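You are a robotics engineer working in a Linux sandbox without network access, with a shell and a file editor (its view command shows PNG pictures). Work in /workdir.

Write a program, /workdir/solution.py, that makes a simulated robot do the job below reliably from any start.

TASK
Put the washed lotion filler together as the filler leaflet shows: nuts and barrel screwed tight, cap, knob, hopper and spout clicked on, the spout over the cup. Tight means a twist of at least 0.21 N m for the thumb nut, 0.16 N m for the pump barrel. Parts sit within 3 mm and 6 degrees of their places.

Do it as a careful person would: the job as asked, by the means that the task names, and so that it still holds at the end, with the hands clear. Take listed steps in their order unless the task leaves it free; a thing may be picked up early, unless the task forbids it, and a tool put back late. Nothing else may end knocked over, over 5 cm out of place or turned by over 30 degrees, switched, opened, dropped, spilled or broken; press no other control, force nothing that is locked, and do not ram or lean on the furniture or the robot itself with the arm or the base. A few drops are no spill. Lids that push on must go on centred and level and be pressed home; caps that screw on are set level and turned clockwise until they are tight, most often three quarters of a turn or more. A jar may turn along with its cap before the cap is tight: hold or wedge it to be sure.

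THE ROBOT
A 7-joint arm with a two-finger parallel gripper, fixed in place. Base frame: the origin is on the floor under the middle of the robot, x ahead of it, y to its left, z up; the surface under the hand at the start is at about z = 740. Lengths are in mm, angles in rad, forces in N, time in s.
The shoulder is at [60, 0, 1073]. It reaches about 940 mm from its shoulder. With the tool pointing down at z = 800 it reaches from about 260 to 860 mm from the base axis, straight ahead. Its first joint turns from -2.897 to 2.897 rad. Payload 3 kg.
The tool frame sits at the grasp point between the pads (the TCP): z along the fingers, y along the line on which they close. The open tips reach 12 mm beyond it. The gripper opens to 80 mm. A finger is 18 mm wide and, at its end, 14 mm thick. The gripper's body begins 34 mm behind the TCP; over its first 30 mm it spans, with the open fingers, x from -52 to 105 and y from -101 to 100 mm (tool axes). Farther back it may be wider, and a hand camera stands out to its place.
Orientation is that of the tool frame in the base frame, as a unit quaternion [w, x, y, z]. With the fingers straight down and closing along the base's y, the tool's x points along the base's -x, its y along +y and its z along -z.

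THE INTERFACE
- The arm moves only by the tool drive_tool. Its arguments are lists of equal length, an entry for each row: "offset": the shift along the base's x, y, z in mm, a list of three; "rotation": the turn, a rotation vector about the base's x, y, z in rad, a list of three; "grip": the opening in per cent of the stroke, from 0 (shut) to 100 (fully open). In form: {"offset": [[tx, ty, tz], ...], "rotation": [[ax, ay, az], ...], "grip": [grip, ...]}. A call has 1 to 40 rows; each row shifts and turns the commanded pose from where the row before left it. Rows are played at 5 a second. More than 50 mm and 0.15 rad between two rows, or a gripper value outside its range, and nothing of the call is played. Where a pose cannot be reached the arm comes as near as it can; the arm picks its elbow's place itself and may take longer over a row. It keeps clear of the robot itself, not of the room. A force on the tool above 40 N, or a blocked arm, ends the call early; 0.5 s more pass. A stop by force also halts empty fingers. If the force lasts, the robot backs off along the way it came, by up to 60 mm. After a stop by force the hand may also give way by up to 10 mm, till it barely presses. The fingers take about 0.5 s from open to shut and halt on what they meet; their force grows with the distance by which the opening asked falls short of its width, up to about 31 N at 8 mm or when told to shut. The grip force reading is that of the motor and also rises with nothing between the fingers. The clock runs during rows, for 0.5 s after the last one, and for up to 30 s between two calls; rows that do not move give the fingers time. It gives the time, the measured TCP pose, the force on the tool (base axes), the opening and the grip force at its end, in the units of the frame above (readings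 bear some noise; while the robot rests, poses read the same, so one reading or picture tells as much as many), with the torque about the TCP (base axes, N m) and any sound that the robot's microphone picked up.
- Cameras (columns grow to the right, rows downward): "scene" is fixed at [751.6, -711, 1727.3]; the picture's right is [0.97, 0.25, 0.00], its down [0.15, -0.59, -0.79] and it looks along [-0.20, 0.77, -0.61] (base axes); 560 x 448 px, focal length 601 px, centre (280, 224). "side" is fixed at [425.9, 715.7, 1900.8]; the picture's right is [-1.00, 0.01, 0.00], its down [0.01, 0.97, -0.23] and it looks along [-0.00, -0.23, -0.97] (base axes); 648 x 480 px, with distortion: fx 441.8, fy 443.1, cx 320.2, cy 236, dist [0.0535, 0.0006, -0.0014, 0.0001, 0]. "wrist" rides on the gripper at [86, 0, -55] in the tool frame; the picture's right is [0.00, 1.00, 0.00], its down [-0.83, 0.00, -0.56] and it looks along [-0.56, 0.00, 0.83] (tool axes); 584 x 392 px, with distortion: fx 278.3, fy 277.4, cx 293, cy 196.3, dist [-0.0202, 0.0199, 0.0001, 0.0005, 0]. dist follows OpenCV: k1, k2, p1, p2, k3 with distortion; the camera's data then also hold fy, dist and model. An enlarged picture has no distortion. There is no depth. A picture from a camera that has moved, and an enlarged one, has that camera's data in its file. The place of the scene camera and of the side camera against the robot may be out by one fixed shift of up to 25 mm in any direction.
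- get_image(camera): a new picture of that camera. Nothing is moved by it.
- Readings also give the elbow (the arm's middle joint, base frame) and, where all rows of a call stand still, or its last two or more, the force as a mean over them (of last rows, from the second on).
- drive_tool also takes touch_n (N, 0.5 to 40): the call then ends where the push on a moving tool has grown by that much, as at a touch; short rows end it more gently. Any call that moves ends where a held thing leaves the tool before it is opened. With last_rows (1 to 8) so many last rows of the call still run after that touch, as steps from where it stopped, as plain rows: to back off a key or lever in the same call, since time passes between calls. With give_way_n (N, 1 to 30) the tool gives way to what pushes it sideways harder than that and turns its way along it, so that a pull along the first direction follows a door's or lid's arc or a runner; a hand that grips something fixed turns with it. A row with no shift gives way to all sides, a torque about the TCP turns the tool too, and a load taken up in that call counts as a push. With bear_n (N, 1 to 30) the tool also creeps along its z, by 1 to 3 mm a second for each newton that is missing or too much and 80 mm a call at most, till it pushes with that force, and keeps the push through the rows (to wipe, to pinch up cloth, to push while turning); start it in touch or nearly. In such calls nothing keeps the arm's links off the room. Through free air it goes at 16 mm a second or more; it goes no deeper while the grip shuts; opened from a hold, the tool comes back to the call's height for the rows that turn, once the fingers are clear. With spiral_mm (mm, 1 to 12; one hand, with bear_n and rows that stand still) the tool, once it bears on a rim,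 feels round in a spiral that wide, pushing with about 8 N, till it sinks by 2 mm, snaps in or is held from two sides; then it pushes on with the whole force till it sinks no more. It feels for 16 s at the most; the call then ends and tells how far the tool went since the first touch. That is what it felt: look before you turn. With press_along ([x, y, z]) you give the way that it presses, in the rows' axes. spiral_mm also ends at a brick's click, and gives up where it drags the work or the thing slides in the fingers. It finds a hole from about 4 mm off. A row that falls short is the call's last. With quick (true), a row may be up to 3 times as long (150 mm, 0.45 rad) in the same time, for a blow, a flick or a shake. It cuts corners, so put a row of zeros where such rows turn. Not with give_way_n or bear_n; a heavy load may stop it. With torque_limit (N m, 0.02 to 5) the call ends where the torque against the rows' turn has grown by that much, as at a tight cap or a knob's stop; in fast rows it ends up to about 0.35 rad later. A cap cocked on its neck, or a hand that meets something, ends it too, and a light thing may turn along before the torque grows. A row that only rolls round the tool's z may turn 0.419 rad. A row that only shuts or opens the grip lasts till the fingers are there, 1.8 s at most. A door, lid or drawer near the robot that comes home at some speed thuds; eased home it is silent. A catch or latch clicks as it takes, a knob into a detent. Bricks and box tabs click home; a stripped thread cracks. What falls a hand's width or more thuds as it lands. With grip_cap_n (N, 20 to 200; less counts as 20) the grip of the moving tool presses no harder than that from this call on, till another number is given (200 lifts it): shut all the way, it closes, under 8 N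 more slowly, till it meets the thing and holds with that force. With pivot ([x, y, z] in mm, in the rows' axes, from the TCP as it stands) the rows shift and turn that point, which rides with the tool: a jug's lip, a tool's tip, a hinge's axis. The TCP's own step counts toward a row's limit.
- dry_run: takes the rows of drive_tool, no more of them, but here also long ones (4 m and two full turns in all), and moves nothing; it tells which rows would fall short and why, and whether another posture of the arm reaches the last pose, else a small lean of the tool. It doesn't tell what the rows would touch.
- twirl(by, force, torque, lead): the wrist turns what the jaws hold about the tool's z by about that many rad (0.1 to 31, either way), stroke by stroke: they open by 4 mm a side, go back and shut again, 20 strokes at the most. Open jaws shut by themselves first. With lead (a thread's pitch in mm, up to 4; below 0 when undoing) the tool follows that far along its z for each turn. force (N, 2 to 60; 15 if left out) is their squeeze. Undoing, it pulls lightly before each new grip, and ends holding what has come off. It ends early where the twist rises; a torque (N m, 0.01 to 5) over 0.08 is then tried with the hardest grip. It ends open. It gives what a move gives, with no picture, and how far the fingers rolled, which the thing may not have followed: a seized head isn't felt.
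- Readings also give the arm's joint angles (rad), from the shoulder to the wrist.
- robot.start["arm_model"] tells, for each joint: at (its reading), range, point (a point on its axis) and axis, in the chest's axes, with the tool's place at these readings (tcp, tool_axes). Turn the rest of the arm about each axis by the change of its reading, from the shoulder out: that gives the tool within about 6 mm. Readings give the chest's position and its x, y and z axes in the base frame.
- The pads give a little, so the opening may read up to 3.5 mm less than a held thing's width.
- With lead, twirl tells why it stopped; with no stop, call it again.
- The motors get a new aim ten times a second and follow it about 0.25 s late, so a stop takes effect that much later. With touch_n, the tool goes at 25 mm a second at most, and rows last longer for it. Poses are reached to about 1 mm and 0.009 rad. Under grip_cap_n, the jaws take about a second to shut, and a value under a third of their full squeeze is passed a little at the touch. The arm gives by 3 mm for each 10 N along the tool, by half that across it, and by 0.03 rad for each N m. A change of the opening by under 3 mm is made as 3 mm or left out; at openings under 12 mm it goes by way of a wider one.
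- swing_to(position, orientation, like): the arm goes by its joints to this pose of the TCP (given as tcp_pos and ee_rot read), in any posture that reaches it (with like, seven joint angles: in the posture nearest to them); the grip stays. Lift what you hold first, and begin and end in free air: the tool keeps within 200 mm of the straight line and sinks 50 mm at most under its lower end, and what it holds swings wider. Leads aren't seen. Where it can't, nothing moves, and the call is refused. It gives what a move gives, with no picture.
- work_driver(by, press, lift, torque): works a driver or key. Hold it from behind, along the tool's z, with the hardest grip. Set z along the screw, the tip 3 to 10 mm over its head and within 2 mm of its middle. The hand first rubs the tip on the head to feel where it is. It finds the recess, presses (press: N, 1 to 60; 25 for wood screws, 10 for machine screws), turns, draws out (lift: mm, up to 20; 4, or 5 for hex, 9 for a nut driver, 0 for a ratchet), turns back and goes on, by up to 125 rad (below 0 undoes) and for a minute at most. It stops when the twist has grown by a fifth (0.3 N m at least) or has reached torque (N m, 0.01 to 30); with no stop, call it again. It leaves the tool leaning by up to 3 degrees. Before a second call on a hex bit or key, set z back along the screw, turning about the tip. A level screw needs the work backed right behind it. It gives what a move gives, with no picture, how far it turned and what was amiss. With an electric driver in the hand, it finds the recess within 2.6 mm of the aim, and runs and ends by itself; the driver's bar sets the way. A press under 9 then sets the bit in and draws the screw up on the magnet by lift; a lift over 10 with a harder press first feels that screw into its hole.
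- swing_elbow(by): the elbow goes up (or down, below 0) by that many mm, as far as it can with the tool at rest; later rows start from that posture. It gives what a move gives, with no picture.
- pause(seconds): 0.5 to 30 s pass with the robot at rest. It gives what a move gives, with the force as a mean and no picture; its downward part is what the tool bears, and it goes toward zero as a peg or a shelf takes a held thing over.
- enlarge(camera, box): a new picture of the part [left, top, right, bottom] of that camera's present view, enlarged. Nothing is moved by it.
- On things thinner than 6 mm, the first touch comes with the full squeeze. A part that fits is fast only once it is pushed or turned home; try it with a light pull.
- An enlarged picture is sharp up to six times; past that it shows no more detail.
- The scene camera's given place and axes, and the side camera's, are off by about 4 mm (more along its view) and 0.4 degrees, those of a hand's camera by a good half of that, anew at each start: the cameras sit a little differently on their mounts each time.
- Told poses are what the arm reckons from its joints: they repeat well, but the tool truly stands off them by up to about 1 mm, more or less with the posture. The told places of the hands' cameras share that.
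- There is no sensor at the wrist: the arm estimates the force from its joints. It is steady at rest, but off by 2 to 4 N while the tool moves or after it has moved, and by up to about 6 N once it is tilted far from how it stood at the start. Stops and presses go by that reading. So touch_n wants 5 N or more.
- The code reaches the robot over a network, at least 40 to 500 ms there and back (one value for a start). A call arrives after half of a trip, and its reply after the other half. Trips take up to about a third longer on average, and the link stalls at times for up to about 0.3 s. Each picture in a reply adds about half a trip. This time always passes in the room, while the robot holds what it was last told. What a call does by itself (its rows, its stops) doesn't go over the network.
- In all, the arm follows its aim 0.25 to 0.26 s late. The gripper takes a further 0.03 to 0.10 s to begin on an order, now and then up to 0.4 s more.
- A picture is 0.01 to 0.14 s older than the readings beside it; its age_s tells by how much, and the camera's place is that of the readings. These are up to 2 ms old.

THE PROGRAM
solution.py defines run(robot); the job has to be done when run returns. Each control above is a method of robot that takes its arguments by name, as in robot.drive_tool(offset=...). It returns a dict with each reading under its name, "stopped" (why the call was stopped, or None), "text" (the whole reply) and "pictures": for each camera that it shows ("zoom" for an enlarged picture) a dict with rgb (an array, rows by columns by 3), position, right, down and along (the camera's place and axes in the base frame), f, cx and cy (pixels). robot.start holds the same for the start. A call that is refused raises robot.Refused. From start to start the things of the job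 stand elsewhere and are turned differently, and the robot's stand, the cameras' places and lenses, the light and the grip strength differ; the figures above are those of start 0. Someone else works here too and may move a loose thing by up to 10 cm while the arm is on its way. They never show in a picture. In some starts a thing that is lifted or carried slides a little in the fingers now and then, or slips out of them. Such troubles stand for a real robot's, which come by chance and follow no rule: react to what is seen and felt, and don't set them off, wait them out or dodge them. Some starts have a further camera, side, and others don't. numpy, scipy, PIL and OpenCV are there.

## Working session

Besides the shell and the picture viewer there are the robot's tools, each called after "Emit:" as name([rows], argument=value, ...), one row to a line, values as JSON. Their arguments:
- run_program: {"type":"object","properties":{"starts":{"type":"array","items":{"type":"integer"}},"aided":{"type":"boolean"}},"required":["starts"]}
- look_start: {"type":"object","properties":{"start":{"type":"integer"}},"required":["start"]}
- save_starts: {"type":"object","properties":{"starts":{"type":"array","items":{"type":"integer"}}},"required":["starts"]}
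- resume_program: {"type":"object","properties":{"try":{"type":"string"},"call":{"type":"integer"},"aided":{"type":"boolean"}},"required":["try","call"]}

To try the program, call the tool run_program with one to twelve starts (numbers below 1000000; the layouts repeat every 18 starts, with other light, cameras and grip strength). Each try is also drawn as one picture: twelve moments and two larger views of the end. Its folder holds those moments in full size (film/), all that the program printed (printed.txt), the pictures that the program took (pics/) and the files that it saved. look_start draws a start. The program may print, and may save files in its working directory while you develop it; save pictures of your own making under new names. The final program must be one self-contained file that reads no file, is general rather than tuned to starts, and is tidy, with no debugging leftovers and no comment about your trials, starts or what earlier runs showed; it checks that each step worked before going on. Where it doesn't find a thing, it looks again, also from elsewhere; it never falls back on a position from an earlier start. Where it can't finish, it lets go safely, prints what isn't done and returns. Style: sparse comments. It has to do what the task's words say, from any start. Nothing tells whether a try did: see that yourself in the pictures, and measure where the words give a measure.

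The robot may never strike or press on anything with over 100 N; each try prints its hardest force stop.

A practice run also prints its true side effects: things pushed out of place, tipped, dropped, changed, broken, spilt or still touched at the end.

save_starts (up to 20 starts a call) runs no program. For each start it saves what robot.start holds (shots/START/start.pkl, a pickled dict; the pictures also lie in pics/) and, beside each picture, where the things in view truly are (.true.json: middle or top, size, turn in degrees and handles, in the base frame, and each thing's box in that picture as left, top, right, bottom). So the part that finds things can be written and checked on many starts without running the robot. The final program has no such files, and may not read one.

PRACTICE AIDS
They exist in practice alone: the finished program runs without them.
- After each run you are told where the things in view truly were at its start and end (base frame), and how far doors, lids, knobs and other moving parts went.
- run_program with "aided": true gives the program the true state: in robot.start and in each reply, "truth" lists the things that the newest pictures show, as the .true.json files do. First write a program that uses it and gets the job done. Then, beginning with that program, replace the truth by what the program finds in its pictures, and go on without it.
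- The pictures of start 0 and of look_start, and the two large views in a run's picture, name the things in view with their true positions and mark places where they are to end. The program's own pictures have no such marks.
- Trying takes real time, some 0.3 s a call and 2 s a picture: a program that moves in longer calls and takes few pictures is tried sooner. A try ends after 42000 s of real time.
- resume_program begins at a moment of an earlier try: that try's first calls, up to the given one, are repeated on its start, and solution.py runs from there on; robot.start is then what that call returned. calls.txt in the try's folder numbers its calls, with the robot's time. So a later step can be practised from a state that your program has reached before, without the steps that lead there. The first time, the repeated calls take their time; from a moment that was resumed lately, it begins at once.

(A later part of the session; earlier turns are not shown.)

```bash
cd /workdir && cat src/00_head.py src/40_arm.py
```

```text
"""Assemble the hand lotion filler in the order of its leaflet.

Every part is found by fitting its known shape to pictures of the wrist camera, gripped where
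a model of the hand and arm has room, measured again in the fingers, and set down by feel.
"""
import contextlib
import copy
import functools
import itertools

import cv2
import numpy as np
from scipy.spatial import ConvexHull, cKDTree
from scipy.spatial.transform import Rotation

TABLE = 740.0
TRAY = TABLE + 5.0
EX, EY, EZ = np.eye(3)


class Failed(Exception):
    """A step did not work out."""


# ---------------------------------------------------------------- geometry

def unit(v):
    v = np.asarray(v, float)
    return v / np.maximum(np.linalg.norm(v, axis=-1, keepdims=True), 1e-12)


def rot(v):
    return Rotation.from_rotvec(np.asarray(v, float)).as_matrix()


def rotvec(R):
    return Rotation.from_matrix(R).as_rotvec()


def pose(p=(0, 0, 0), R=np.eye(3)):
    T = np.eye(4)
    T[:3, :3], T[:3, 3] = R, p
    return T


def inv(T):
    return pose(-T[:3, :3].T @ T[:3, 3], T[:3, :3].T)


def apply(T, points):
    return np.asarray(points, float) @ T[:3, :3].T + T[:3, 3]


def shifted(T, d):
    return pose(T[:3, 3] + d, T[:3, :3])


def backed(tool, distance):
    return shifted(tool, -distance * tool[:3, 2])


def turned(T, w, about=None):
    """T turned by the rotation vector w about a point (its own origin by default)."""
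    c = T[:3, 3] if about is None else np.asarray(about, float)
    R = rot(w)
    return pose(c + R @ (T[:3, 3] - c), R @ T[:3, :3])


def heading(angle):
    return np.array([np.cos(angle), np.sin(angle), 0.0])


def bearing(v):
    return float(np.arctan2(v[1], v[0]))


def wrap(angle):
    return (angle + np.pi) % (2 * np.pi) - np.pi


def angle_between(a, b):
    return float(np.arctan2(np.linalg.norm(np.cross(a, b)), np.dot(a, b)))


def swing(a, b):
    """The shortest rotation vector that takes direction a to direction b."""
    return unit(np.cross(a, b)) * angle_between(a, b)


def across(axis):
    u = unit(np.cross(axis, EX if abs(axis[0]) < 0.9 else EY))
    return u, np.cross(axis, u)


def fingers_down(yaw, lean=0.0):
    """Tool axes with the camera looking towards yaw; lean > 0 swings the fingertips that way."""
    return rot(EZ * yaw) @ rot(-EY * lean) @ np.diag([-1.0, 1.0, -1.0])

# ---------------------------------------------------------------- the arm

FLIP = np.diag([-1.0, 1.0, -1.0])


def camera_pose(picture):
    axes = np.array([picture["right"], picture["down"], picture["along"]], float).T
    return pose(picture["position"], Rotation.from_matrix(axes).as_matrix())


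class Chain:
    """The arm's kinematics, for many poses at once."""

    def __init__(self, start):
        model = start["arm_model"]
        chest = pose(start["chest position"], np.array(start["chest axes"], float).T)
        self.at, self.range = np.array(model["at"]), np.array(model["range"])
        self.point = apply(chest, model["point"])
        self.axis = unit(model["axis"]) @ chest[:3, :3].T
        self.tool = chest @ pose(model["tcp"], Rotation.from_matrix(np.array(model["tool_axes"]).T).as_matrix())

    def forward(self, q):
        """Tool poses, and a point and the direction of each joint's axis."""
        R, p = np.tile(np.eye(3), (len(q), 1, 1)), np.zeros((len(q), 3))
        points, axes = [], []
        for k in range(7):
            points.append(R @ self.point[k] + p)
            axes.append(R @ self.axis[k])
            R = R @ rot((q[:, k:k + 1] - self.at[k]) * self.axis[k])
            p = points[-1] - R @ self.point[k]
        T = np.tile(np.eye(4), (len(q), 1, 1))
        T[:, :3, :3], T[:, :3, 3] = R, p
        return T @ self.tool, np.stack(points, 1), np.stack(axes, 1)

    def azimuth(self, T):
        return np.arctan2(T[..., 1, 3] - self.point[0, 1], T[..., 0, 3] - self.point[0, 0])

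    def stretch(self, tools):
        """How far the wrist is from the shoulder, at the least."""
        axis = tools[..., :3, 2]
        back = self.point[0] - tools[..., :3, 3] + 207 * axis
        return np.hypot(np.sum(back * axis, axis=-1), np.linalg.norm(np.cross(back, axis), axis=-1) - 88)

    def draw_in(self, tools, stretch):
        """Shift the tool poses towards the robot until the arm is stretched no further than that."""
        for _ in range(4):
            tools[:, :3, 3] -= unit(tools[:, :3, 3] * [1, 1, 0]) * np.maximum(self.stretch(tools) - stretch, 0)[:, None]
        return tools

    def solve(self, goals):
        """Joint angles with the elbow up, and how far each posture is from its limits (< 0: no reach)."""
        azimuth = self.azimuth(goals)
        middle = self.range[6].mean()
        q = np.tile([0, 0.5, 0, 1.8, 0, 0.85, 0], (len(goals), 1))
        q[:, 0] = azimuth
        q[:, 6] = middle + wrap(azimuth - np.arctan2(-goals[:, 0, 1], goals[:, 1, 1]) - middle)
        low, high = self.range.T + [[0, 0, 0, 0.4, 0, 0, -1], [0, 0, 0, 0, 0, 0, 1]]
        for step in range(30):
            T, points, axes = self.forward(q)
            miss = np.c_[(goals[:, :3, 3] - T[:, :3, 3]) / 400, rotvec(goals[:, :3, :3] @ T[:, :3, :3].swapaxes(1, 2))]
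            J = np.concatenate([np.cross(axes, T[:, None, :3, 3] - points) / 400, axes], 2).swapaxes(1, 2)
            back = J.swapaxes(1, 2) @ np.linalg.inv(J @ J.swapaxes(1, 2) + (3e-3 if step < 20 else 2e-4) * np.eye(6))
            wish = np.zeros_like(q)
            if step < 20:
                wish[:, 2], wish[:, 4] = -0.3 * q[:, 2], -0.06 * q[:, 4]
            dq = wish + (back @ (miss - (J @ wish[..., None])[..., 0])[..., None])[..., 0]
            dq /= np.maximum(np.abs(dq).max(axis=1, keepdims=True) / 0.3, 1)
            q = np.clip(q + dq, low, high)
        room = np.minimum(q - self.range[:, 0], self.range[:, 1] - q)
        room[:, 3] = np.minimum(room[:, 3], q[:, 3] - 0.62)
        return q, np.where(np.linalg.norm(miss, axis=1) < 0.006, room.min(axis=1), -1.0)

    def links(self, q):
        """The wrist and forearm as capsules: two ends and a radius."""
        _, points, axes = self.forward(q)
        wrist, side, fore = points[:, 5], axes[:, 5], axes[:, 4]
        neck = points[:, 6] + axes[:, 6] * np.sum((wrist - points[:, 6]) * axes[:, 6], axis=1, keepdims=True)
        return [(wrist - 8 * side, wrist + 80 * side, 57), (wrist, neck, 54), (wrist, wrist - 384 * fore, 60),
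                (wrist + 80 * side, wrist + 45 * side - 200 * fore, 50)]

    def angles(self, T, q):
        """Yaw, pitch and roll of the tool, the yaw unwound as the wrist joint is."""
        a = Rotation.from_matrix(T[:3, :3] @ FLIP).as_euler("ZYX")
        near = self.azimuth(T) - q[6]
        a[0] = near + wrap(a[0] - near)
        return a


class Arm:
    def __init__(self, robot):
        self.robot, self.reading = robot, robot.start
        self.chain = Chain(robot.start)
        picture = robot.start["pictures"]["wrist"]
        self.told = inv(pose(robot.start["tcp_pos"], self.chain.tool[:3, :3])) @ camera_pose(picture)
        self.mount = self.told.copy()
        self.lens = View(picture, None, self.mount, 0.0)
        self.asked = min(float(self.reading["opening"]), 80.0)
        self.bias = np.zeros(3)
        self.aim = self.tool
        self.heard = ""

    @property
    def tool(self):
        w, x, y, z = self.reading["ee_rot"]
        return pose(self.bias + self.reading["tcp_pos"], Rotation.from_quat([x, y, z, w]).as_matrix())

    @property
    def joints(self):
        return np.array(self.reading["joint angles"], float)

    @property
    def opening(self):
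        return float(self.reading["opening"])

    @property
    def force(self):
        return np.array(self.reading.get("mean force", self.reading["ft_force"]), float)

    @property
    def astray(self):
        """How far the wrist and the forearm are from where the usual posture has them."""
        links = self.chain.links(np.array([self.joints, self.chain.solve(self.tool[None])[0][0]]))
        return max(np.linalg.norm(ends[0] - ends[1]) for ends in links[3][:2])

    def call(self, name, **arguments):
        try:
            self.reading = getattr(self.robot, name)(**arguments)
        except self.robot.Refused as why:
            raise Failed(f"the robot refused {name}: {why}")
        self.heard += str(self.reading.get("heard") or "")
        if name != "drive_tool":
            self.aim = self.tool
        return self.reading["stopped"] or ("out of reach" if "out of reach" in self.reading["text"] else None)

    def rows(self, shifts, turns=None, rest=0, **options):
        """Play rows of shifts and turns, then rest rows; tells why it stopped early, if it did."""
        shifts = np.reshape(np.asarray(shifts, float), (-1, 3))
        turns = np.zeros_like(shifts) if turns is None else np.asarray(turns, float)
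        padded = [np.vstack([part, np.zeros((rest, 3))]) for part in (shifts, turns)]
        for k in range(0, len(padded[0]), 40):
            offset, rotation = (part[k:k + 40].tolist() for part in padded)
            stopped = self.call("drive_tool", offset=offset, rotation=rotation, grip=[self.asked / 0.8] * len(offset), **options)
            if stopped:
                break
        self.reckon(shifts, turns, stopped)
        return stopped

    def reckon(self, shifts, turns, stopped):
        """Keep track of the commanded pose, from which the tool strays by its dead band and its give."""
        tool = self.tool
        if not stopped:
            for shift, turn in zip(shifts, turns):
                self.aim = shifted(turned(self.aim, turn), shift)
        elif "measured one" in stopped or "reach" in stopped or np.abs(turns).sum() > 1e-6 or not shifts.any():
            self.aim = tool
        else:
            way = unit(shifts.sum(axis=0))
            self.aim = shifted(self.aim, way * ((tool[:3, 3] - self.aim[:3, 3]) @ way))
        log('   lag', self.miss(self.aim)[0], self.miss(self.aim)[1] * 1000, 'after', shifts[-1:], turns[-1:] * 1000) if LAG else 0  #dev

    def follow(self, path, speed=200.0, rest=1, **options):
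        """Move through tool poses, starting and ending gently."""
        poses = np.array([self.aim] + list(path))
        turn = rotvec(poses[1:, :3, :3] @ poses[:-1, :3, :3].swapaxes(1, 2))
        shift = np.diff(poses[:, :3, 3], axis=0)
        cost = np.maximum(np.linalg.norm(shift, axis=1) / (speed / 5), np.linalg.norm(turn, axis=1) / 0.13) + 1e-6
        total = np.r_[0, np.cumsum(cost)]
        pace = np.ones(int(np.ceil(total[-1])) + 1 if total[-1] > 0.3 else 1)
        pace[[0, -1]] = 0.5
        marks = np.r_[0, np.cumsum(pace)] / pace.sum() * total[-1]
        k = np.clip(np.searchsorted(total, marks) - 1, 0, len(cost) - 1)
        share = ((marks - total[k]) / cost[k])[:, None]
        places, axes = poses[k, :3, 3] + share * shift[k], rot(share * turn[k]) @ poses[k, :3, :3]
        return self.rows(np.diff(places, axis=0), rotvec(axes[1:] @ axes[:-1].swapaxes(1, 2)), rest, **options)

    def miss(self, goal):
        tool = self.tool
        return goal[:3, 3] - tool[:3, 3], rotvec(goal[:3, :3] @ tool[:3, :3].T)

    def trim(self, goal, way=-EZ, idle=EZ):
        """Arrive along way and about the axis idle, so that the dead band leaves little error across them."""
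        for _ in range(3):
            near = shifted(turned(goal, idle * 0.027), -way * 4)
            shift, turn = near[:3, 3] - self.aim[:3, 3], rotvec(near[:3, :3] @ self.aim[:3, :3].T)
            n = int(max(np.linalg.norm(shift) / 15, np.linalg.norm(turn) / 0.08)) + 1
            self.rows([shift / n] * n + [way * 2] * 2, [turn / n] * n + [idle * -0.0135] * 2, rest=1)
            shift, turn = self.miss(goal)
            shift, turn = shift - way * (shift @ way), turn - idle * (turn @ idle)
            log('  trim', shift, turn * 1000)  #dev
            if np.linalg.norm(shift) < 0.55 and np.linalg.norm(turn) < 0.005:
                break
            self.aim = shifted(turned(self.aim, -0.5 * turn), -0.5 * shift)

    def lower(self, distance, touch, way=-EZ, step=5.0):
        """Go straight on; tells whether something was touched."""
        n = int(np.ceil(distance / step))
        return n > 0 and bool(self.rows([way * distance / n] * n, touch_n=touch))

    def unload(self):
        """Take the commanded pose back to the tool, so that it presses on nothing."""
        self.rows([-self.miss(self.aim)[0] / 2] * 2, rest=2)

    def grip(self, width):
        self.asked = float(np.clip(width, 0, 80))
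        self.rows([], rest=4)

    def preview(self, tool):
        """The geometry of the view that the wrist camera would have at a tool pose."""
        view = copy.copy(self.lens)
        view.tool, view.mount, view.opening = tool, self.mount, self.opening
        return view

    def picture(self, points=None, box=None):
        """An enlarged wrist picture that holds the given points. Its camera data also true up the tool's place."""
        if box is None:
            frame = self.lens.size
            pixels = np.clip(self.preview(self.tool).project(points), 0, frame)
            low, high = pixels.min(axis=0), pixels.max(axis=0)
            size = frame * np.clip(((high - low + 12) / frame).max(), 0.17, 1.0)
            low = np.clip((low + high - size) / 2, 0, frame - size)
            box = np.r_[low, low + size]
        picture = self.robot.enlarge(camera="wrist", box=[int(b) for b in box])["pictures"]["zoom"]
        view = View(picture, camera_pose(picture) @ inv(self.told), self.mount, self.opening)
        keep_view(view, picture)  #dev
        drift = view.tool[:3, 3] - self.tool[:3, 3]
        self.bias, self.aim = self.bias + drift, shifted(self.aim, drift)
        return view
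```

```bash
cd /workdir && cat src/10_shape.py src/20_parts.py
```

```text
# ---------------------------------------------------------------- shapes

SIDES = 20


class Shape:
    """A part as convex solids (for hiding and clearance) and as edges (for fitting).

    An edge of negative weight is the bright streak by which a polished tube shows from afar.
    From close by that streak can pass for an outline, so fits start from each of the turns.
    """

    def __init__(self, tint="grey"):
        self.tint, self.tints, self.bore, self.turns = tint, [], 0.0, (0.0,)
        self.faces = np.zeros((0, SIDES + 2, 4))
        self.skin = np.zeros((0, 3))
        self.edges = np.zeros((0, 7))
        self.limbs = []

    def paint(self, tint):
        self.tint = tint
        return self

    def _solid(self, normals, through, skin):
        self.tints.append(self.tint)
        planes = np.c_[normals, -np.sum(normals * through, axis=1)]
        self.faces = np.concatenate([self.faces, np.resize(planes, (1, SIDES + 2, 4))])
        self.skin = np.concatenate([self.skin, skin])
        return self

    def line(self, a, b, weight=1.0, step=3.0):
        a, b = np.asarray(a, float), np.asarray(b, float)
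        n = int(np.clip(np.linalg.norm(b - a) / step + 0.37, 3, 36))
        t = (np.arange(n)[:, None] + 0.5) / n
        rows = np.c_[a + t * (b - a), np.tile(unit(b - a), (n, 1)), np.full(n, weight)]
        self.edges = np.concatenate([self.edges, rows])
        return self

    def ring(self, centre, r, axis=EZ, weight=1.0):
        u, v = across(axis)
        n = 20 if r < 6.7 else 32 if r < 13.3 else 48
        t = np.arange(n)[:, None] * 2 * np.pi / n
        rows = np.c_[centre + r * (np.cos(t) * u + np.sin(t) * v), np.cos(t) * v - np.sin(t) * u, np.full(n, weight)]
        self.edges = np.concatenate([self.edges, rows])
        return self

    def outline(self, corners, weight=1.0):
        for a, b in zip(corners, corners[1:] + corners[:1]):
            self.line(a, b, weight)
        return self

    def cone(self, a, b, ra, rb, weight=1.0):
        a, b = np.asarray(a, float), np.asarray(b, float)
        axis, length = unit(b - a), np.linalg.norm(b - a)
        u, v = across(axis)
        t = np.arange(SIDES)[:, None] * 2 * np.pi / SIDES
        out = np.cos(t) * u + np.sin(t) * v
        normals = np.vstack([unit(out * length + axis * (ra - rb)), -axis, axis])
        through = np.vstack([a + out * ra * np.cos(np.pi / SIDES), a, b])
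        skin = [a + s * (b - a) + out[::1 if ra + rb > 13 else 2] * (ra + s * (rb - ra))
                for s in np.linspace(0, 1, int(length / 7) + 2)]
        if weight and length > 2.2:
            self.limbs.append((a, b, ra, rb, weight))
        return self._solid(normals, through, np.vstack(skin + [a, b]))

    def box(self, low, high, T=np.eye(4), weight=0.0):
        low, high = np.asarray(low, float), np.asarray(high, float)
        axes = [np.linspace(a, b, int((b - a) / 8) + 2) for a, b in zip(low, high)]
        grid = np.stack(np.meshgrid(*axes, indexing="ij"), -1).reshape(-1, 3)
        grid = grid[np.any((grid == low) | (grid == high), axis=1)]
        if weight:
            corners = [(low[0], low[1]), (high[0], low[1]), (high[0], high[1]), (low[0], high[1])]
            self.outline([(x, y, high[2]) for x, y in corners], weight)
            self.outline([(x, y, low[2]) for x, y in corners], weight * 0.3)
            if high[2] - low[2] > 12:
                for x, y in corners:
                    self.line((x, y, low[2]), (x, y, high[2]), weight)
        normals = np.vstack([-np.eye(3), np.eye(3)]) @ T[:3, :3].T
        return self._solid(normals, apply(T, [low] * 3 + [high] * 3), apply(T, grid))

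    def lathe(self, profile, at=(0, 0), limbs=1.0):
        """A body of revolution from rows of (radius, height, weight of the ring there)."""
        for (r0, z0, _), (r1, z1, _) in zip(profile, profile[1:]):
            if z1 > z0:
                self.cone((*at, z0), (*at, z1), r0, r1, limbs)
        for r, z, weight in profile:
            if weight:
                self.ring(np.array([*at, z]), r, weight=weight)
        return self

    def contour(self, eye):
        """Edge points, tangents and weights, with the outlines of round sides seen from eye."""
        sides = Shape()
        for a, b, ra, rb, weight in self.limbs:
            axis, length = unit(b - a), np.linalg.norm(b - a)
            h = (eye - a) @ axis
            out = eye - a - h * axis
            c = (ra + (rb - ra) * h / length) / max(np.linalg.norm(out), 1e-6)
            if abs(c) < 0.98:
                out = unit(out)
                side = np.sqrt(1 - c * c) * np.cross(axis, out)
                streak = weight < 0 and np.linalg.norm(eye - a) > 260
                for d in (c * out + side, c * out - side):
                    sides.line(a + ra * d, b + rb * d, weight if weight > 0 else 0.2 if streak else 0.7, step=2.0)
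                if streak:
                    sides.line(a + ra * out, b + rb * out, weight, step=2.0)
        return np.concatenate([self.edges, sides.edges])

    def crossings(self, points, eye, grow=-0.25):
        """For each solid, the share of each point's way to eye at which it leaves the solid, or 0."""
        shares = np.zeros((len(self.faces), len(points)))
        for k, planes in enumerate(self.faces):
            at = points @ planes[:, :3].T + planes[:, 3] - grow
            end = planes[:, :3] @ eye + planes[:, 3] - grow
            t = at / np.where(at == end, 1e-9, at - end)
            enter = np.where(at > 0, np.where(end > 0, 2.0, t), 0.0).max(axis=1)
            leave = np.where((at <= 0) & (end > 0), t, 1.0).min(axis=1)
            shares[k] = leave * (enter < leave)
        return shares

    def hides(self, points, eye, grow=-0.25):
        return self.crossings(points, eye, grow).any(axis=0)

    def hull(self):
        return ConvexHull(self.skin).equations

    def middle(self):
        return (self.skin.min(axis=0) + self.skin.max(axis=0)) / 2

    def balance(self):
        return self.skin.mean(axis=0)

    def rested(self, T, floor):
        """The pose T tipped onto the side that is under its middle, and set down at the height floor."""
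        normals = self.hull[:, :3]
        side = normals[np.argmax(normals @ T[2, :3] / (normals @ self.balance + self.hull[:, 3]))]
        T = turned(T, swing(T[:3, :3] @ side, -EZ), apply(T, self.middle))
        return shifted(T, EZ * (floor - apply(T, self.skin)[:, 2].min()))

    def distance(self, points):
        """A lower bound on each point's distance from the shape, below zero inside it."""
        flat = self.faces.reshape(-1, 4).astype(np.float32)
        d = flat[:, :3] @ np.asarray(points, np.float32).T + flat[:, 3:]
        return d.reshape(len(self.faces), SIDES + 2, -1).max(axis=1).min(axis=0)

# ---------------------------------------------------------------- the parts (mm; origin under the middle, z up)

STUD_X, PORT_X, ROW_Y = 100.0, 55.0, 40.0
RING = np.array([55.0, -35.0])
PLATE = 11.0


def base_shape():
    s = Shape("white").box([-125, -75, 0], [125, 75, 9.4])
    s.outline([(-124.4, -74.4, 9.7), (124.4, -74.4, 9.7), (124.4, 74.4, 9.7), (-124.4, 74.4, 9.7)], 0.4)
    s.outline([(-100, -60, 11.1), (0, -60, 11.1), (0, -30, 11.1), (-100, -30, 11.1)])
    for x in (-STUD_X, STUD_X):
        s.lathe([(4, 10, 0), (4, 73.5, 0.3), (2.75, 75, 0.6)], (x, ROW_Y))
    return s.ring(np.array([*RING, 14.0]), 27.5, weight=0.2).ring(np.array([*RING, 14.0]), 30, weight=0.2)


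def strip_shape(tint, height, holes):
    s = Shape(tint).box([-115, -25, 0], [115, 25, height], weight=1.0)
    for x, r in holes:
        for side in {x, -x}:
            s.ring(np.array([side, 0, height]), r)
    return s


def cover_shape():
    s = strip_shape("white", 10.4, [(STUD_X, 4.6)])
    for tint, x, r, top in (("green", -PORT_X, 12, 22.5), ("grey", 0, 14.1, 22.5), ("gold", PORT_X, 8, 26.5)):
        s.paint(tint).lathe([(r, 10.4, 0.5), (r, top - 1.2, 0.3), (r - 1, top, 0.3), (3.7, top, 1)], (x, 0))
    return s


def barrel_shape():
    s = Shape().lathe([(18.7, 0, 1), (18.7, 16, 0)])
    s.bore = 16.3
    s.paint("cream").lathe([(19, 16, 1), (19, 94.3, 0.7), (15.7, 95, 0.3), (14.4, 93.8, 0.5)])
    for z in range(28, 79, 10):
        s.ring(EZ * z, 19.05, weight=0.4)
    return s.ring(np.zeros(3), 15.2, weight=0.5)


def spout_shape():
    s = Shape("brass").lathe([(12, 0, 1), (12, 30.1, 1), (4.8, 34.6, 0.3)], limbs=1.5)
    s.balance, s.turns = np.array([0, -14, 25.0]), (0.0, -0.05, 0.05, -0.11, 0.11)
    s.ring(np.zeros(3), 8.6, weight=0.4).paint("grey")
    quarter = np.linspace(0, np.pi / 2, 4)
    path = [(0, 0, 34.6)] + [(0, 12.5 * (np.cos(t) - 1), 49.6 + 12.5 * np.sin(t)) for t in quarter]
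    path += [(0, -62.5 - 12.5 * np.sin(t), 49.6 + 12.5 * np.cos(t)) for t in quarter] + [(0, -75, 36)]
    for a, b in zip(path, path[1:]):
        s.cone(a, b, 4.5, 4.5, -1.5)
    return s.ring(np.array([0, -75, 36.0]), 4.5)


def tray_shape():
    s = Shape().box([-142, -157, -2], [142, 157, 3])
    s.skin = s.skin[:0]
    for side in (1, -1):
        T = pose(R=np.diag([side, side, 1.0]))
        s.box([142, -160, 8.5], [145, 160, 9], T).box([-145, 157, 8.5], [145, 160, 9], T)
        for x, y in ((144.6, 159.5), (141.7, 156.6)):
            s.line((side * x, -148, 9.3), (side * x, 148, 9.3)).line((-133, side * y, 9.3), (133, side * y, 9.3))
    return s


def rack_shape():
    """The pegs and the piston's socket on one of the trays."""
    s = Shape()
    for at, r, top in (((92, 114), 7.5, 19), ((-92, 110), 11, 18), ((0, 10), 17, 13)):
        s.lathe([(r, 5, 0), (r, top, 1)], at)
    return s


def lathe(tint, *profile):
    return Shape(tint).lathe(profile)


SHAPES = {
    "base": base_shape(),
    "block": strip_shape("white", 28, [(STUD_X, 4.7), (PORT_X, 12), (0, 6.9)]),
    "valve": lathe("blue", (10.3, 0, 0), (11.3, 2, 0.6), (11.3, 7, 1), (6, 9, 1), (6, 28, 0.6), (5.1, 29, 0.6)),
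    "gasket": strip_shape("red", 4.1, [(STUD_X, 4.6), (PORT_X, 7.9), (0, 7.9)]),
    "cover": cover_shape(),
    "nut": lathe("black", (10, 0, 0), (10, 5, 0), (14.7, 5.3, 0.3), (14.7, 16, 0.3), (14.25, 17, 0.8), (4.4, 17, 1.5)),
    "barrel": barrel_shape(),
    "piston": lathe("grey", (14, 0, 0.3), (14, 18.7, 1), (5, 18.7, 0.3), (5, 133.8, 0.5), (3.8, 135, 1)),
    "cap": lathe("black", (22.5, 0, 1), (22.5, 17, 0.6), (21.6, 18, 0.6), (5.75, 18, 1.5)),
    "collar": lathe("gold", (12, 0, 1), (12, 16.1, 1), (6.35, 16.1, 1)),
    "knob": lathe("red", (10, 0, 0.2), (10, 11.4, 0), (16, 11.4, 1), (16, 23.4, 1), (13.25, 27, 1)),
    "cup": lathe("grey", (25.5, 0, 1), (25.9, 22, 1), (23.8, 22, 1)),
    "spout": spout_shape(),
    "hopper": lathe("green", (16, 0, 1), (16, 16, 0)).paint("grey").lathe([(16, 16, 1), (29, 42, 0), (29, 110, 0.4), (27.8, 110, 1.6)]),
    "lid": lathe("green", (27, 0, 0), (27, 7, 0), (29.5, 7, 0.5), (29.5, 10.3, 1), (9, 14, 0.6), (9, 29, 0.6), (8, 30, 0.6)),
    "tray": tray_shape(),
    "rack": rack_shape(),
    "rails": Shape().box([-88, -82, 5], [-76, 82, 13]).box([76, -82, 5], [88, 82, 13]),
}
STRIPS = ("block", "gasket", "cover")
FIXTURES = ("tray 1", "tray 2", "rack", "rails")
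# How many turns about its axis leave a part looking the same; the round ones are tried in 24.
SYMMETRY = {**dict.fromkeys(SHAPES, 24), "base": 1, "cover": 1, "spout": 1, "block": 2, "gasket": 2, "tray": 2}

# The hand in tool axes: low corner, high corner, pitch about the box's middle.
HAND = [((-21, -102, -52), (21, 102, -35), 0), ((-25, -103, -70), (25, 103, -52), 0),
        ((-29, -103, -88), (29, 103, -70), 0), ((-32, -103, -127), (32, 103, -88), 0),
        ((-44, -44, -165), (44, 44, -102), 0), ((-32, -105, -150), (32, 105, -100), 0),
        ((-53, -17, -89), (-25, 17, -46), 0), ((81, -13, -79), (107, 13, -53), -0.6),
        ((27, -6, -87), (93, 6, -75), -0.44)]
FINGER = [((-9, 0, -7), (9, 14.5, 12)), ((-10.5, 7, -13), (10.5, 19, -5)),
          ((-10.5, 10, -22), (10.5, 25, -13)), ((-10.5, 1, -40), (10.5, 27, -22))]


@functools.lru_cache(None)
def finger_shape(opening):
    s = Shape()
    for side in (1, -1):
        for low, high in FINGER:
            s.box(low, high, pose([0, side * opening / 2, 0], np.diag([side, side, 1.0])))
    return s


def pad_shape(opening):
    """The edges of the finger pads that the wrist camera sees."""
    s = Shape()
    for side in (1, -1):
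        for a, b in (((8.5, 9.4, -5.8), (8.5, 9.4, 7.7)), ((8.5, 3, 8.7), (8.5, 12, 8.7)),
                     ((-8.5, 3, -6.8), (-8.5, 7, -6.8)), ((7.5, 8.05, -6.8), (-7.5, 8.05, -6.8))):
            s.line(*(np.array([x, side * (opening / 2 + y), z + 1.3]) for x, y, z in (a, b)), step=0.7)
    return s
```

```bash
cd /workdir && cat src/30_fit.py src/35_find.py src/50_scene.py
```

```text
# ---------------------------------------------------------------- fitting shapes to pictures

LINEAR = (((np.arange(256) + 14) / 269) ** 2.4).astype(np.float32)


class View:
    """One undistorted picture of the wrist camera, with the tool pose at which it was taken."""

    def __init__(self, picture, tool, mount, opening):
        self.rgb = np.ascontiguousarray(picture["rgb"])
        self.f = float(picture["f"])
        self.centre = np.array([picture["cx"], picture["cy"]], float) - 0.5
        self.size = np.array(self.rgb.shape[1::-1])
        self.tool, self.mount, self.opening, self.loads = tool, mount, opening, []
        self.light = cv2.GaussianBlur(LINEAR[self.rgb], (0, 0), 0.9)

    @property
    def camera(self):
        return self.tool @ self.mount

    def project(self, points):
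        v = apply(inv(self.camera), points)
        return self.centre + self.f * v[..., :2] / np.maximum(v[..., 2:], 1e-3)

    def scale(self, point):
        """Pixels per millimetre at a point."""
        return self.f / max(apply(inv(self.camera), point)[2], 20.0)

    def inside(self, pixels, margin=2):
        return np.all((pixels > margin) & (pixels < self.size - 1 - margin), axis=-1)

    def rays(self, pixels):
        pixels = np.asarray(pixels, float)
        v = np.concatenate([(pixels - self.centre) / self.f, np.ones(pixels.shape[:-1] + (1,))], -1)
        return v @ self.camera[:3, :3].T

    def on_plane(self, pixels, z):
        eye, d = self.camera[:3, 3], self.rays(pixels)
        return eye + d * (z - eye[2]) / np.minimum(d[..., 2:], -1e-3)

    def hidden(self, points, others=(), fingers=True):
        eye = self.camera[:3, 3]
        hidden = ~self.inside(self.project(points))
        blockers = [(shape, T, 0.6) for shape, T in others] + [(shape, self.tool @ T, 1.5) for shape, T in self.loads]
        if fingers:
            blockers.append((finger_shape(round(self.opening)), self.tool, 0.8))
        for shape, T, grow in blockers:
            back = inv(T)
            hidden |= shape.hides(apply(back, points), apply(back, eye), grow)
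        return hidden


def sample(image, pixels):
    """Bilinear samples of an image at an array of pixel places."""
    flat = np.ascontiguousarray(pixels, np.float32).reshape(-1, 2)
    n = len(flat)
    if not n:
        return np.zeros(pixels.shape[:-1] + image.shape[2:], image.dtype)
    grid = np.resize(flat, (n // 512 + 1, 512, 2))
    out = cv2.remap(image, grid, None, cv2.INTER_LINEAR, borderMode=cv2.BORDER_REPLICATE)
    return out.reshape((-1,) + image.shape[2:])[:n].reshape(pixels.shape[:-1] + image.shape[2:])


class Trace:
    """The visible edge points of a shape in one view, and the picture's edges next to them."""

    def __init__(self, view, shape, T, others=(), fingers=True):
        self.view = view
        eye = apply(inv(T), view.camera[:3, 3])
        rows = shape.contour(eye)
        rows = rows[~shape.hides(rows[:, :3], eye)]
        rows[:, 6] *= np.linalg.norm(np.cross(rows[:, 3:6], unit(eye - rows[:, :3])), axis=1)
        self.total = np.abs(rows[:, 6]).sum()
        rows = rows[~view.hidden(apply(T, rows[:, :3]), others, fingers)]
        self.points, self.weight, self.streak = rows[:, :3], np.abs(rows[:, 6]), rows[:, 6] < 0
        self.pixels = view.project(apply(T, self.points))
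        self.along = unit(view.project(apply(T, self.points + 0.1 * rows[:, 3:6])) - self.pixels)
        self.normal, self.stride = self.along[:, ::-1] * [1, -1], np.where(self.streak, 3.0, 1.0)
        self.scale = view.scale(apply(T, shape.edges[:, :3].mean(axis=0)))

    def profile(self, reach):
        """Slope of the light, and its contrast, along each normal from -reach to reach strides."""
        s = np.arange(-reach - 1, reach + 2)[None, :, None, None] * self.stride[:, None, None, None]
        t = np.array([-2.0, 0.0, 2.0])[None, None, :, None]
        places = self.pixels[:, None, None] + s * self.normal[:, None, None] + t * self.along[:, None, None]
        light = sample(self.view.light, places).mean(axis=2)
        slope = (light[:, 2:] - light[:, :-2]) / 2
        level = light[:, 1:-1] * 0.7 + light[:, 1:-1].mean(axis=-1, keepdims=True) * 0.3 + 0.004
        slope, contrast = np.linalg.norm(slope, axis=-1), 56 * np.linalg.norm(slope / level ** 0.78, axis=-1)
        if self.streak.any():
            beside = np.array([-4.0, -1.3, 0, 1.3, 4.0])[:, None] * self.scale * self.normal[self.streak, None, None]
            light = np.log(sample(self.view.light, places[self.streak, 1:-1, 1:2] + beside).mean(axis=-1) + 0.02)
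            slope[self.streak] = light @ [-0.5, 0.33, 0.34, 0.33, -0.5]
            contrast[self.streak] = 25 * (light[..., 1:4].mean(axis=-1) - light[..., [0, 4]].max(axis=-1))
        return slope, contrast

    def search(self, reach):
        """Keep the three best edges within reach (pixels) of each point."""
        reach = int(np.ceil(reach)) + 1
        g, contrast = self.profile(reach)
        left, mid, right = g[:, :-2], g[:, 1:-1], g[:, 2:]
        peak = np.where((mid > left) & (mid >= right) & (contrast[:, 1:-1] > 1.5), contrast[:, 1:-1], 0.0)
        fine = 0.5 * (left - right) / np.minimum(left - 2 * mid + right, -1e-9)
        place = np.arange(1 - reach, reach) + np.clip(fine, -0.5, 0.5)
        best = np.argsort(-peak, axis=1)[:, :3]
        strength = np.take_along_axis(peak, best, 1)
        self.found = np.take_along_axis(place, best, 1)
        self.trust = strength / (strength + 4) * np.sqrt(strength / np.maximum(strength[:, :1], 1e-6))

    def offsets(self, T):
        moved = self.view.project(apply(T, self.points))
        return np.sum((moved - self.pixels) * self.normal, axis=1) / self.stride

    def match(self, offsets, width):
        """Each point's miss to its likeliest edge, and the weight of that match."""
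        miss = self.found - offsets[:, None]
        likely = self.trust / (1 + (miss / width) ** 2) ** 2
        k = np.argmax(likely, axis=1)[:, None]
        return np.take_along_axis(miss, k, 1)[:, 0], np.take_along_axis(likely, k, 1)[:, 0] * self.weight


def settle(traces, offsets_at, slack, start, width, rounds=4):
    """Robust Gauss-Newton on parameters x, each held to zero as tightly as its slack says."""
    x, slack = np.array(start, float), np.asarray(slack, float)
    free = np.flatnonzero(slack > 0)
    here = offsets_at(x)
    steps = np.minimum(slack, 1.0) * 1e-3
    slopes = [offsets_at(x + steps[k] * np.eye(len(x))[k]) for k in free]
    J = [np.stack([(s[i] - here[i]) / steps[k] for k, s in zip(free, slopes)], 1) for i in range(len(traces))]
    dx = np.zeros(len(free))
    for _ in range(rounds):
        H, g = np.diag(1 / slack[free] ** 2), -(x[free] + dx) / slack[free] ** 2
        for trace, at, j in zip(traces, here, J):
            miss, weight = trace.match(at + j @ dx, max(width * trace.scale, 0.8))
            weight = weight * 0.25 / (1 + (0.12 * trace.scale) ** 2)
            H, g = H + (j.T * weight) @ j, g + j.T @ (weight * miss)
        dx = dx + np.linalg.solve(H, g)
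    x[free] += dx
    return x


class Fit:
    def __init__(self, T, score, seen):
        self.T, self.score, self.seen = T, score, seen


def nudge(T, x, centre, axes=np.eye(3)):
    return shifted(turned(T, axes @ x[3:6], centre), axes @ x[:3])


def judge(shape, T, views, others=(), fingers=True):
    """The share of the shape's visible edges that the pictures bear out, and how much is visible."""
    hit = count = total = 0.0
    for view in views:
        trace = Trace(view, shape, T, others, fingers)
        total += trace.total
        if len(trace.points):
            width = max(0.45 * trace.scale, 1.45)
            trace.search(2 * width)
            near = np.exp(-0.5 * (trace.found / width) ** 2) * np.minimum(trace.trust / 0.55, 1.0)
            hit += near.max(axis=1) @ trace.weight
            count += trace.weight.sum()
    return Fit(T, hit / max(count, 12.0), count / max(total, 1e-6))


def fit_shape(shape, T, views, slack, others=(), reach=(3.0, 1.5, 0.8, 0.5), axes=np.eye(3), centre=None):
    """Refine the pose T; slack says how far it may shift (mm) and turn (rad) along axes."""
    centre = apply(T, shape.edges[:, :3].mean(axis=0)) if centre is None else centre

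    def refine(T):
        x = np.zeros(6)
        for r in reach:
            traces = [Trace(view, shape, nudge(T, x, centre, axes), others) for view in views]
            traces = [t for t in traces if len(t.points) > 5]
            if not traces:
                break
            for t in traces:
                t.search(max(1.3 * r * t.scale, 2.5))
            x = settle(traces, lambda x: [t.offsets(nudge(T, x, centre, axes)) for t in traces], slack, x, 0.6 * r)
        return judge(shape, nudge(T, x, centre, axes), views, others)

    fits = [refine(T @ pose(R=rot(EZ * turn))) for turn in shape.turns]
    return max(fits, key=lambda fit: fit.score + 0.02 * (fit is fits[0]))


def calibrate(mount, views):
    """Correct the camera's mount, which all views share, by views of the finger pads; tells how well they fit."""
    first, x = mount.copy(), np.zeros(6)

    def offsets(x, traces):
        mount[:] = nudge(first, x, first[:3, 3])
        return [trace.offsets(trace.view.tool) for trace in traces]

    for r in (5, 3, 2, 1.2, 0.8, 0.5, 0.35):
        traces = [Trace(view, pad_shape(view.opening), view.tool, fingers=False) for view in views]
        for t in traces:
            t.search(max(1.3 * r * t.scale, 2.5))
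        x = settle(traces, lambda x: offsets(x, traces), [3.0] * 3 + [0.005] * 3, x, 0.6 * r)
        offsets(x, [])
    return np.mean([judge(pad_shape(view.opening), view.tool, [view], fingers=False).score for view in views])
# ---------------------------------------------------------------- finding parts anywhere in a picture

# Ranges of log(red / green), log(blue / green) and brightness.
TINTS = {"grey": ((-0.13, 0.06), (-0.08, 0.15), (0.0, 1.0)), "white": ((-0.1, 0.06), (-0.07, 0.09), (0.7, 1.0)),
         "black": ((-0.13, 0.06), (-0.04, 0.16), (0.0, 0.55)), "cream": ((-0.05, 0.09), (-0.25, -0.04), (0.45, 1.0)),
         "gold": ((0.0, 0.3), (-2.0, -0.2), (0.3, 1.0)), "red": ((0.28, 2.0), (-0.22, 0.15), (0.3, 1.0)),
         "green": ((-2.0, -0.2), (-2.0, -0.07), (0.2, 1.0)), "blue": ((-2.0, -0.18), (0.15, 2.0), (0.4, 1.0)),
         "brass": ((0.0, 0.6), (-4.0, -0.48), (0.25, 1.0))}


class Features:
    """A picture from above as edge pixels, a field of edge directions (complex, angles doubled), and colours."""

    def __init__(self, view):
        self.view = view
        shade = view.light ** (1 / 2.4)
        self.colour = np.dstack([np.log(shade[..., [0, 2]] / shade[..., 1:2]), shade.max(axis=2)])
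        gx, gy = (cv2.Sobel(np.log(shade + 0.15), cv2.CV_32F, *order) / 8 for order in ((1, 0), (0, 1)))
        field = -((gx - 1j * gy) ** 2).sum(axis=2) * np.exp(2j * bearing(view.camera[:3, 0]))
        field, size = np.dstack([field.real, field.imag]).astype(np.float32), np.abs(field)[..., None].astype(np.float32)
        self.field = cv2.GaussianBlur(field / (size + 0.02 ** 2), (0, 0), 1.0)
        self.field[[0, -1]] = self.field[:, [0, -1]] = 0
        ys, xs = np.nonzero(cv2.Canny(np.int16(gx * 2000), np.int16(gy * 2000), 36, 60))
        gentle = cv2.GaussianBlur(field / np.sqrt(size + 1e-9), (0, 0), 2.5)[ys, xs] @ [1, 1j]
        strongest = np.argsort(-np.abs(gentle))[:12000:2]
        self.pixels, self.yaws = np.c_[xs, ys][strongest], np.angle(gentle[strongest]) / 2

    def at(self, image, points, rows):
        """Samples of the image at points laid out at each row's place and yaw."""
        x, y, z = points.T
        o = np.zeros(len(points))
        terms = np.array([[o + 1, o, o], [o, o + 1, o], [o, o, o + 1], [x, y, o], [-y, x, o], [o, o, z]])
        camera = self.view.camera
        terms = np.einsum("kim,ij->kjm", terms, camera[:3, :3]).reshape(6, -1).astype(np.float32)
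        factors = np.c_[rows[:, :3] - camera[:3, 3], np.cos(rows[:, 3]), np.sin(rows[:, 3]), np.ones(len(rows))]
        u, v, w = np.split(factors.astype(np.float32) @ terms, 3, axis=1)
        w = np.float32(self.view.f) / np.maximum(w, 1)
        cx, cy = np.float32(self.view.centre)
        return cv2.remap(image, u * w + cx, v * w + cy, cv2.INTER_LINEAR, borderMode=cv2.BORDER_REPLICATE)


class Pattern:
    """What a part looks like from above when it rests in a certain way."""

    def __init__(self, kind, R):
        shape = SHAPES[kind]
        rest = pose(-R @ shape.middle, R)
        self.rest = rest = shape.rested(rest, 0.0) if R[2, 2] < 0.9 else np.eye(4)
        self.symmetry = SYMMETRY[kind] if abs(R[2, 2]) > 0.9 else 1
        skin = apply(rest, shape.skin)
        eye = apply(inv(rest), skin.mean(axis=0) + EZ * 500)
        rows = shape.contour(eye)
        rows = rows[~shape.hides(rows[:, :3], eye)]
        rows[:, 6] = np.where(rows[:, 6] < 0, 0.8, rows[:, 6])
        points, along = apply(rest, rows[:, :3]), rows[:, 3:6] @ rest[:3, :3].T
        total = np.cumsum(rows[:, 6] * (np.abs(along[:, 2]) < 0.7))
        chosen = np.searchsorted(total, (np.arange(80) + 0.5) / 80 * total[-1])
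        self.points, self.yaws = points[chosen], np.arctan2(along[chosen, 1], along[chosen, 0])
        strong = np.flatnonzero(rows[chosen, 6] >= 0.9 * rows[chosen, 6].max())
        self.anchors = strong[np.linspace(0, len(strong) - 1, 2 if self.symmetry > 2 else 7).astype(int)]
        ground = np.random.default_rng(0).uniform(skin.min(axis=0), skin.max(axis=0), (1500, 3)) * [1, 1, 0] - EZ
        shares = shape.crossings(apply(inv(rest), ground), eye, -1.3)
        spots = ground + shares.max(axis=0)[:, None] * (apply(rest, eye) - ground)
        walls = np.linalg.norm(apply(inv(rest), spots)[:, :2], axis=1) > shape.bore
        tints = np.where(shares.any(axis=0) & walls, np.array(shape.tints)[shares.argmax(axis=0)], "")
        groups = [np.resize(np.flatnonzero(tints == tint), 6) for tint in sorted(set(tints) - {""})]
        self.spots = spots[np.concatenate(groups)]
        self.ranges = np.array([TINTS[tint] for tint in tints[np.concatenate(groups)]])

    def tinted(self, features, rows):
        """How well the colours agree with the part laid at each row's place and yaw, from 0 to 1."""
        colour = features.at(features.colour, self.spots, rows)
        beyond = np.maximum(self.ranges[..., 0] - colour, colour - self.ranges[..., 1]) / [0.1, 0.1, 0.2]
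        return np.clip(1 - beyond.max(axis=2), 0, 1).reshape(len(rows), -1, 6).mean(axis=2).prod(axis=1)

    def edged(self, features, rows, every=1):
        """How well the edges agree, likewise."""
        field = features.at(features.field, self.points[::every], rows).view(np.complex64)[..., 0]
        return np.real((field * np.exp(-2j * self.yaws[::every]).astype(np.complex64)).mean(axis=1) * np.exp(-2j * rows[:, 3]))

    def proposals(self, features, floor):
        """Rows of place, yaw, colour score and score: each edge pixel proposes the part with an edge there."""
        found = []
        for (x, y, z), yaw in zip(self.points[self.anchors], self.yaws[self.anchors]):
            on, yaws = features.view.on_plane(features.pixels, floor + z), features.yaws - yaw
            back = (x + 1j * y) * np.exp(1j * yaws)
            rows = np.vstack([np.c_[on - np.c_[side * back.real, side * back.imag, z + 0 * yaws], yaws + turn]
                              for side, turn in ((1, 0), (-1, np.pi))])
            found.append(rows[np.argsort(-self.edged(features, rows, 7))[:200]])
        rows = np.vstack(found)
        tinted = 0.3 + 0.7 * self.tinted(features, rows)
        return np.c_[rows, tinted, tinted * self.edged(features, rows)]

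    def peaks(self, pictures, floor):
        """Poses with their colour scores and scores, from the likeliest on."""
        rows = np.vstack([self.proposals(features, floor) for features in pictures])
        rows = rows[np.argsort(-rows[:, 5])]
        while len(rows) and rows[0, 5] > 0.25:
            yield pose(rows[0, :3], rot(EZ * rows[0, 3])) @ self.rest, rows[0, 4], rows[0, 5]
            alike = np.abs(wrap((rows[:, 3] - rows[0, 3]) * self.symmetry)) < 0.4 * self.symmetry
            rows = rows[~alike | (np.linalg.norm(rows[:, :2] - rows[0, :2], axis=1) > 12)]


@functools.lru_cache(None)
def patterns(kind, usual):
    """The ways in which a part is usually found, or else those in which it may have fallen."""
    tips = [0, 1, -1] if kind == "spout" else [0, 1] if kind in ("barrel", "hopper") else [0]
    if not usual:
        tips = [] if kind in ("base", "tray", "spout") else [2] if len(tips) > 1 or kind == "gasket" else [1, 2]
    axis = EX if kind in STRIPS else EY
    return [Pattern(kind, rot(axis * tip * np.pi / 2)) for tip in tips]
# ---------------------------------------------------------------- what is where

def kind_of(name):
    return name.split()[0]


def shape_of(name):
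    return SHAPES[kind_of(name)]


def knurl_down(T, view):
    """The pose of a lying barrel, turned end for end if its grey knurl is not at the bottom."""
    facing = bearing(apply(inv(T), view.camera[:3, 3]))
    side = np.array([19 * heading(facing + a) for a in np.linspace(-0.7, 0.7, 7)])[:, None]
    ends = [sample(view.light, view.project(apply(T, side + EZ * np.linspace(h, h + 9, 7)[:, None]))) for h in (3, 83)]
    bottom, top = (np.median(end[..., 2] / end[..., 0]) for end in ends)
    return T @ pose(EZ * 95, FLIP) if top > bottom else T


class Scene:
    """Where the parts are."""

    def __init__(self):
        self.places = {}
        self.fence = np.zeros((0, 3))

    def others(self, *skip):
        return [(shape_of(name), T) for name, T in self.places.items() if name not in skip]

    def cloud(self, names):
        return np.vstack([np.zeros((0, 3))] + [apply(self.places[n], shape_of(n).skin) for n in names if n in self.places])

    def floor(self, points):
        """The height of the table, tray or base plate under each point."""
        height = np.full(np.shape(points)[:-1], TABLE)
        for name, half, top in (("tray 1", (145, 160), TRAY), ("tray 2", (145, 160), TRAY), ("base", (125, 75), TABLE + PLATE)):
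            if name in self.places:
                height = np.where(np.all(np.abs(apply(inv(self.places[name]), points)[..., :2]) < half, axis=-1), top, height)
        return height

    def locate(self, name, T, views, sag=0.3):
        """Fit a loose part: as resting on what is under it, unless it fits better propped up."""
        kind, shape = kind_of(name), shape_of(name)
        middle = apply(T, shape.balance)
        others = [(s, at) for s, at in self.others(name, "rails") if np.linalg.norm(at[:2, 3] - middle[:2]) < 300]
        views = sorted(views, key=lambda view: np.linalg.norm(view.project(middle) - view.size / 2))
        views = [view for view in views[:3] if view.inside(view.project(middle), -100)]
        reach = (5, 3, 1.5, 0.8, 0.5)
        if kind == "barrel" and abs(T[2, 2]) < 0.5 and views:
            T = knurl_down(T, views[0])
        if kind in ("base", "tray"):
            return fit_shape(shape, shifted(T, EZ * (TABLE - T[2, 3])), views, (5, 5, 0.3, 0, 0, 0.05), others, reach)
        if apply(T, shape.skin)[:, 2].min() > TRAY + 25:
            return fit_shape(shape, T, views, (1.5, 1.5, 1.5, 0.05, 0.05, 0.1), others, reach, centre=T[:3, 3])
        floors = [self.floor(middle)] + [TRAY + 8] * (kind in ("gasket", "cover"))
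        fits = [fit_shape(shape, shape.rested(T, floor), views, (5, 5, sag, 0, 0, 0.05), others, reach) for floor in floors]
        best = max(fits, key=lambda fit: fit.score)
        starts = [T] + [turned(best.T, heading(a) * 0.3, middle) for a in np.arange(4) * np.pi / 2
                        if 0.35 < best.score < 0.8 and kind not in STRIPS]
        free = max((fit_shape(shape, at, views, (5, 5, 3, 0.15, 0.15, 0.05), others, reach) for at in starts),
                   key=lambda fit: fit.score)
        skin = apply(free.T, shape.skin)
        return free if free.score > best.score + 0.04 and (skin[:, 2] - self.floor(skin)).min() > -3.5 else best

    def overlaps(self, name, T):
        """Whether a part at T would share its room with one that is already known."""
        shape = shape_of(name)
        if kind_of(name) == "tray":
            return self.floor(T[:3, 3]) > TABLE
        for other, at in self.places.items():
            if other not in FIXTURES and np.linalg.norm(at[:2, 3] - T[:2, 3]) < 250:
                for a, b, between in ((shape, shape_of(other), inv(at) @ T), (shape_of(other), shape, inv(T) @ at)):
                    if np.mean(b.distance(apply(between, a.middle + 0.75 * (a.skin[::3] - a.middle))) < 0) > 0.2:
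                        return True
        return False

    def search(self, name, pictures, usual):
        """The score and pose of the best match for a part among the known ones."""
        kind, best = kind_of(name), (0.0, None)
        for pattern in patterns(kind, usual):
            peaks = pattern.peaks(pictures, TABLE if kind in ("base", "tray") else TRAY + 4 * (kind in STRIPS))
            peaks = [peak for peak in itertools.islice(peaks, 12) if not self.overlaps(name, peak[0])]
            for T, tinted, promise in peaks[:3]:
                if promise < 0.6 * best[0]:
                    break
                fit = self.locate(name, T, [picture.view for picture in pictures])
                score = fit.score * min(tinted + 0.15, 1) * min(0.5 + fit.seen, 1)
                log('     try', name, show(fit.T), f'{fit.score:.2f} {tinted:.2f} {fit.seen:.2f}') if VERBOSE else 0  #dev
                if score > best[0] and not self.overlaps(name, fit.T):
                    best = (score, fit.T)
        return best

    def find(self, names, views):
        """Search the views for the named parts; tells which of them are not to be seen."""
        pictures, doubtful = [Features(view) for view in views], []
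        for name in names:
            self.places.pop(name, None)
        for name in names:
            score, T = self.search(name, pictures, usual=True)
            if score > 0.7:
                self.places[name] = T
            else:
                doubtful.append(name)
        for name in doubtful:
            (score, T), (fallen, other) = (self.search(name, pictures, usual) for usual in (True, False))
            if max(score, fallen - 0.06) > 0.5:
                self.places[name] = T if score > fallen - 0.06 else other
            log('  doubtful', name, f'{score:.2f} {fallen:.2f}', show(self.places[name]) if name in self.places else None)  #dev
        return [name for name in names if name not in self.places]

    def furnish(self):
        """Add what is fixed to the trays, and a fence before the things that stand behind them."""
        trays = [self.places[name] for name in FIXTURES[:2]]
        strips = self.cloud(STRIPS).mean(axis=0)
        trays.sort(key=lambda T: np.linalg.norm(T[:3, 3] - strips))
        middle, along = (trays[0][:3, 3] + trays[1][:3, 3]) / 2, unit((trays[1][:3, 3] - trays[0][:3, 3]) * [1, 1, 0])
        out = np.cross(EZ, along) * np.sign(np.cross(EZ, along) @ middle)
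        self.places["rails"] = trays[0]
        self.places["rack"] = turned(trays[1], EZ * np.pi * (trays[1][:3, 1] @ out < 0))
        boards = [(s, 270 + 0.3 * h, h) for s in range(-700, 701, 20) for h in range(0, 340, 20)]
        basket = itertools.product(range(0, 221, 20), range(180, 281, 20), (30, 50, 70))
        cloth = itertools.product(range(-180, 0, 20), range(220, 281, 20), (20, 40))
        self.fence = middle + np.array([*boards, *basket, *cloth]) @ [along, out, EZ]

    def visible(self, points, eye, skip):
        """The share of the points that an eye sees past the other parts."""
        hidden = np.zeros(len(points), bool)
        for shape, T in self.others(*skip, *FIXTURES):
            if np.linalg.norm(T[:2, 3] - points[0, :2]) < 260:
                hidden |= shape.hides(apply(inv(T), points), apply(inv(T), eye))
        return 1 - hidden.mean()

    def free_spots(self, name, radius):
        """Up to three places on the trays, within easy reach, where a part can be put down."""
        spots = np.array([apply(self.places[tray], [x, y, 5]) for tray in FIXTURES[:2]
                          for x in range(-105, 106, 15) for y in range(-120, 121, 15)])
        points = self.cloud(other for other in self.places if other != name)
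        clear, open_air = (cKDTree(p[:, :2]).query(spots[:, :2])[0] for p in (points, points[points[:, 2] > TRAY + 35]))
        merit = 3 * np.minimum(clear, radius + 15) + 0.5 * np.minimum(open_air, 220)
        merit -= 0.5 * np.maximum(np.abs(np.linalg.norm(spots[:, :2], axis=1) - 580) - 70, 0)
        chosen = []
        for k in np.argsort(-merit):
            if len(chosen) < 3 and clear[k] > radius + 3 and all(np.linalg.norm(spots[k] - spot) > 90 for spot in chosen):
                chosen.append(spots[k])
        return chosen
```

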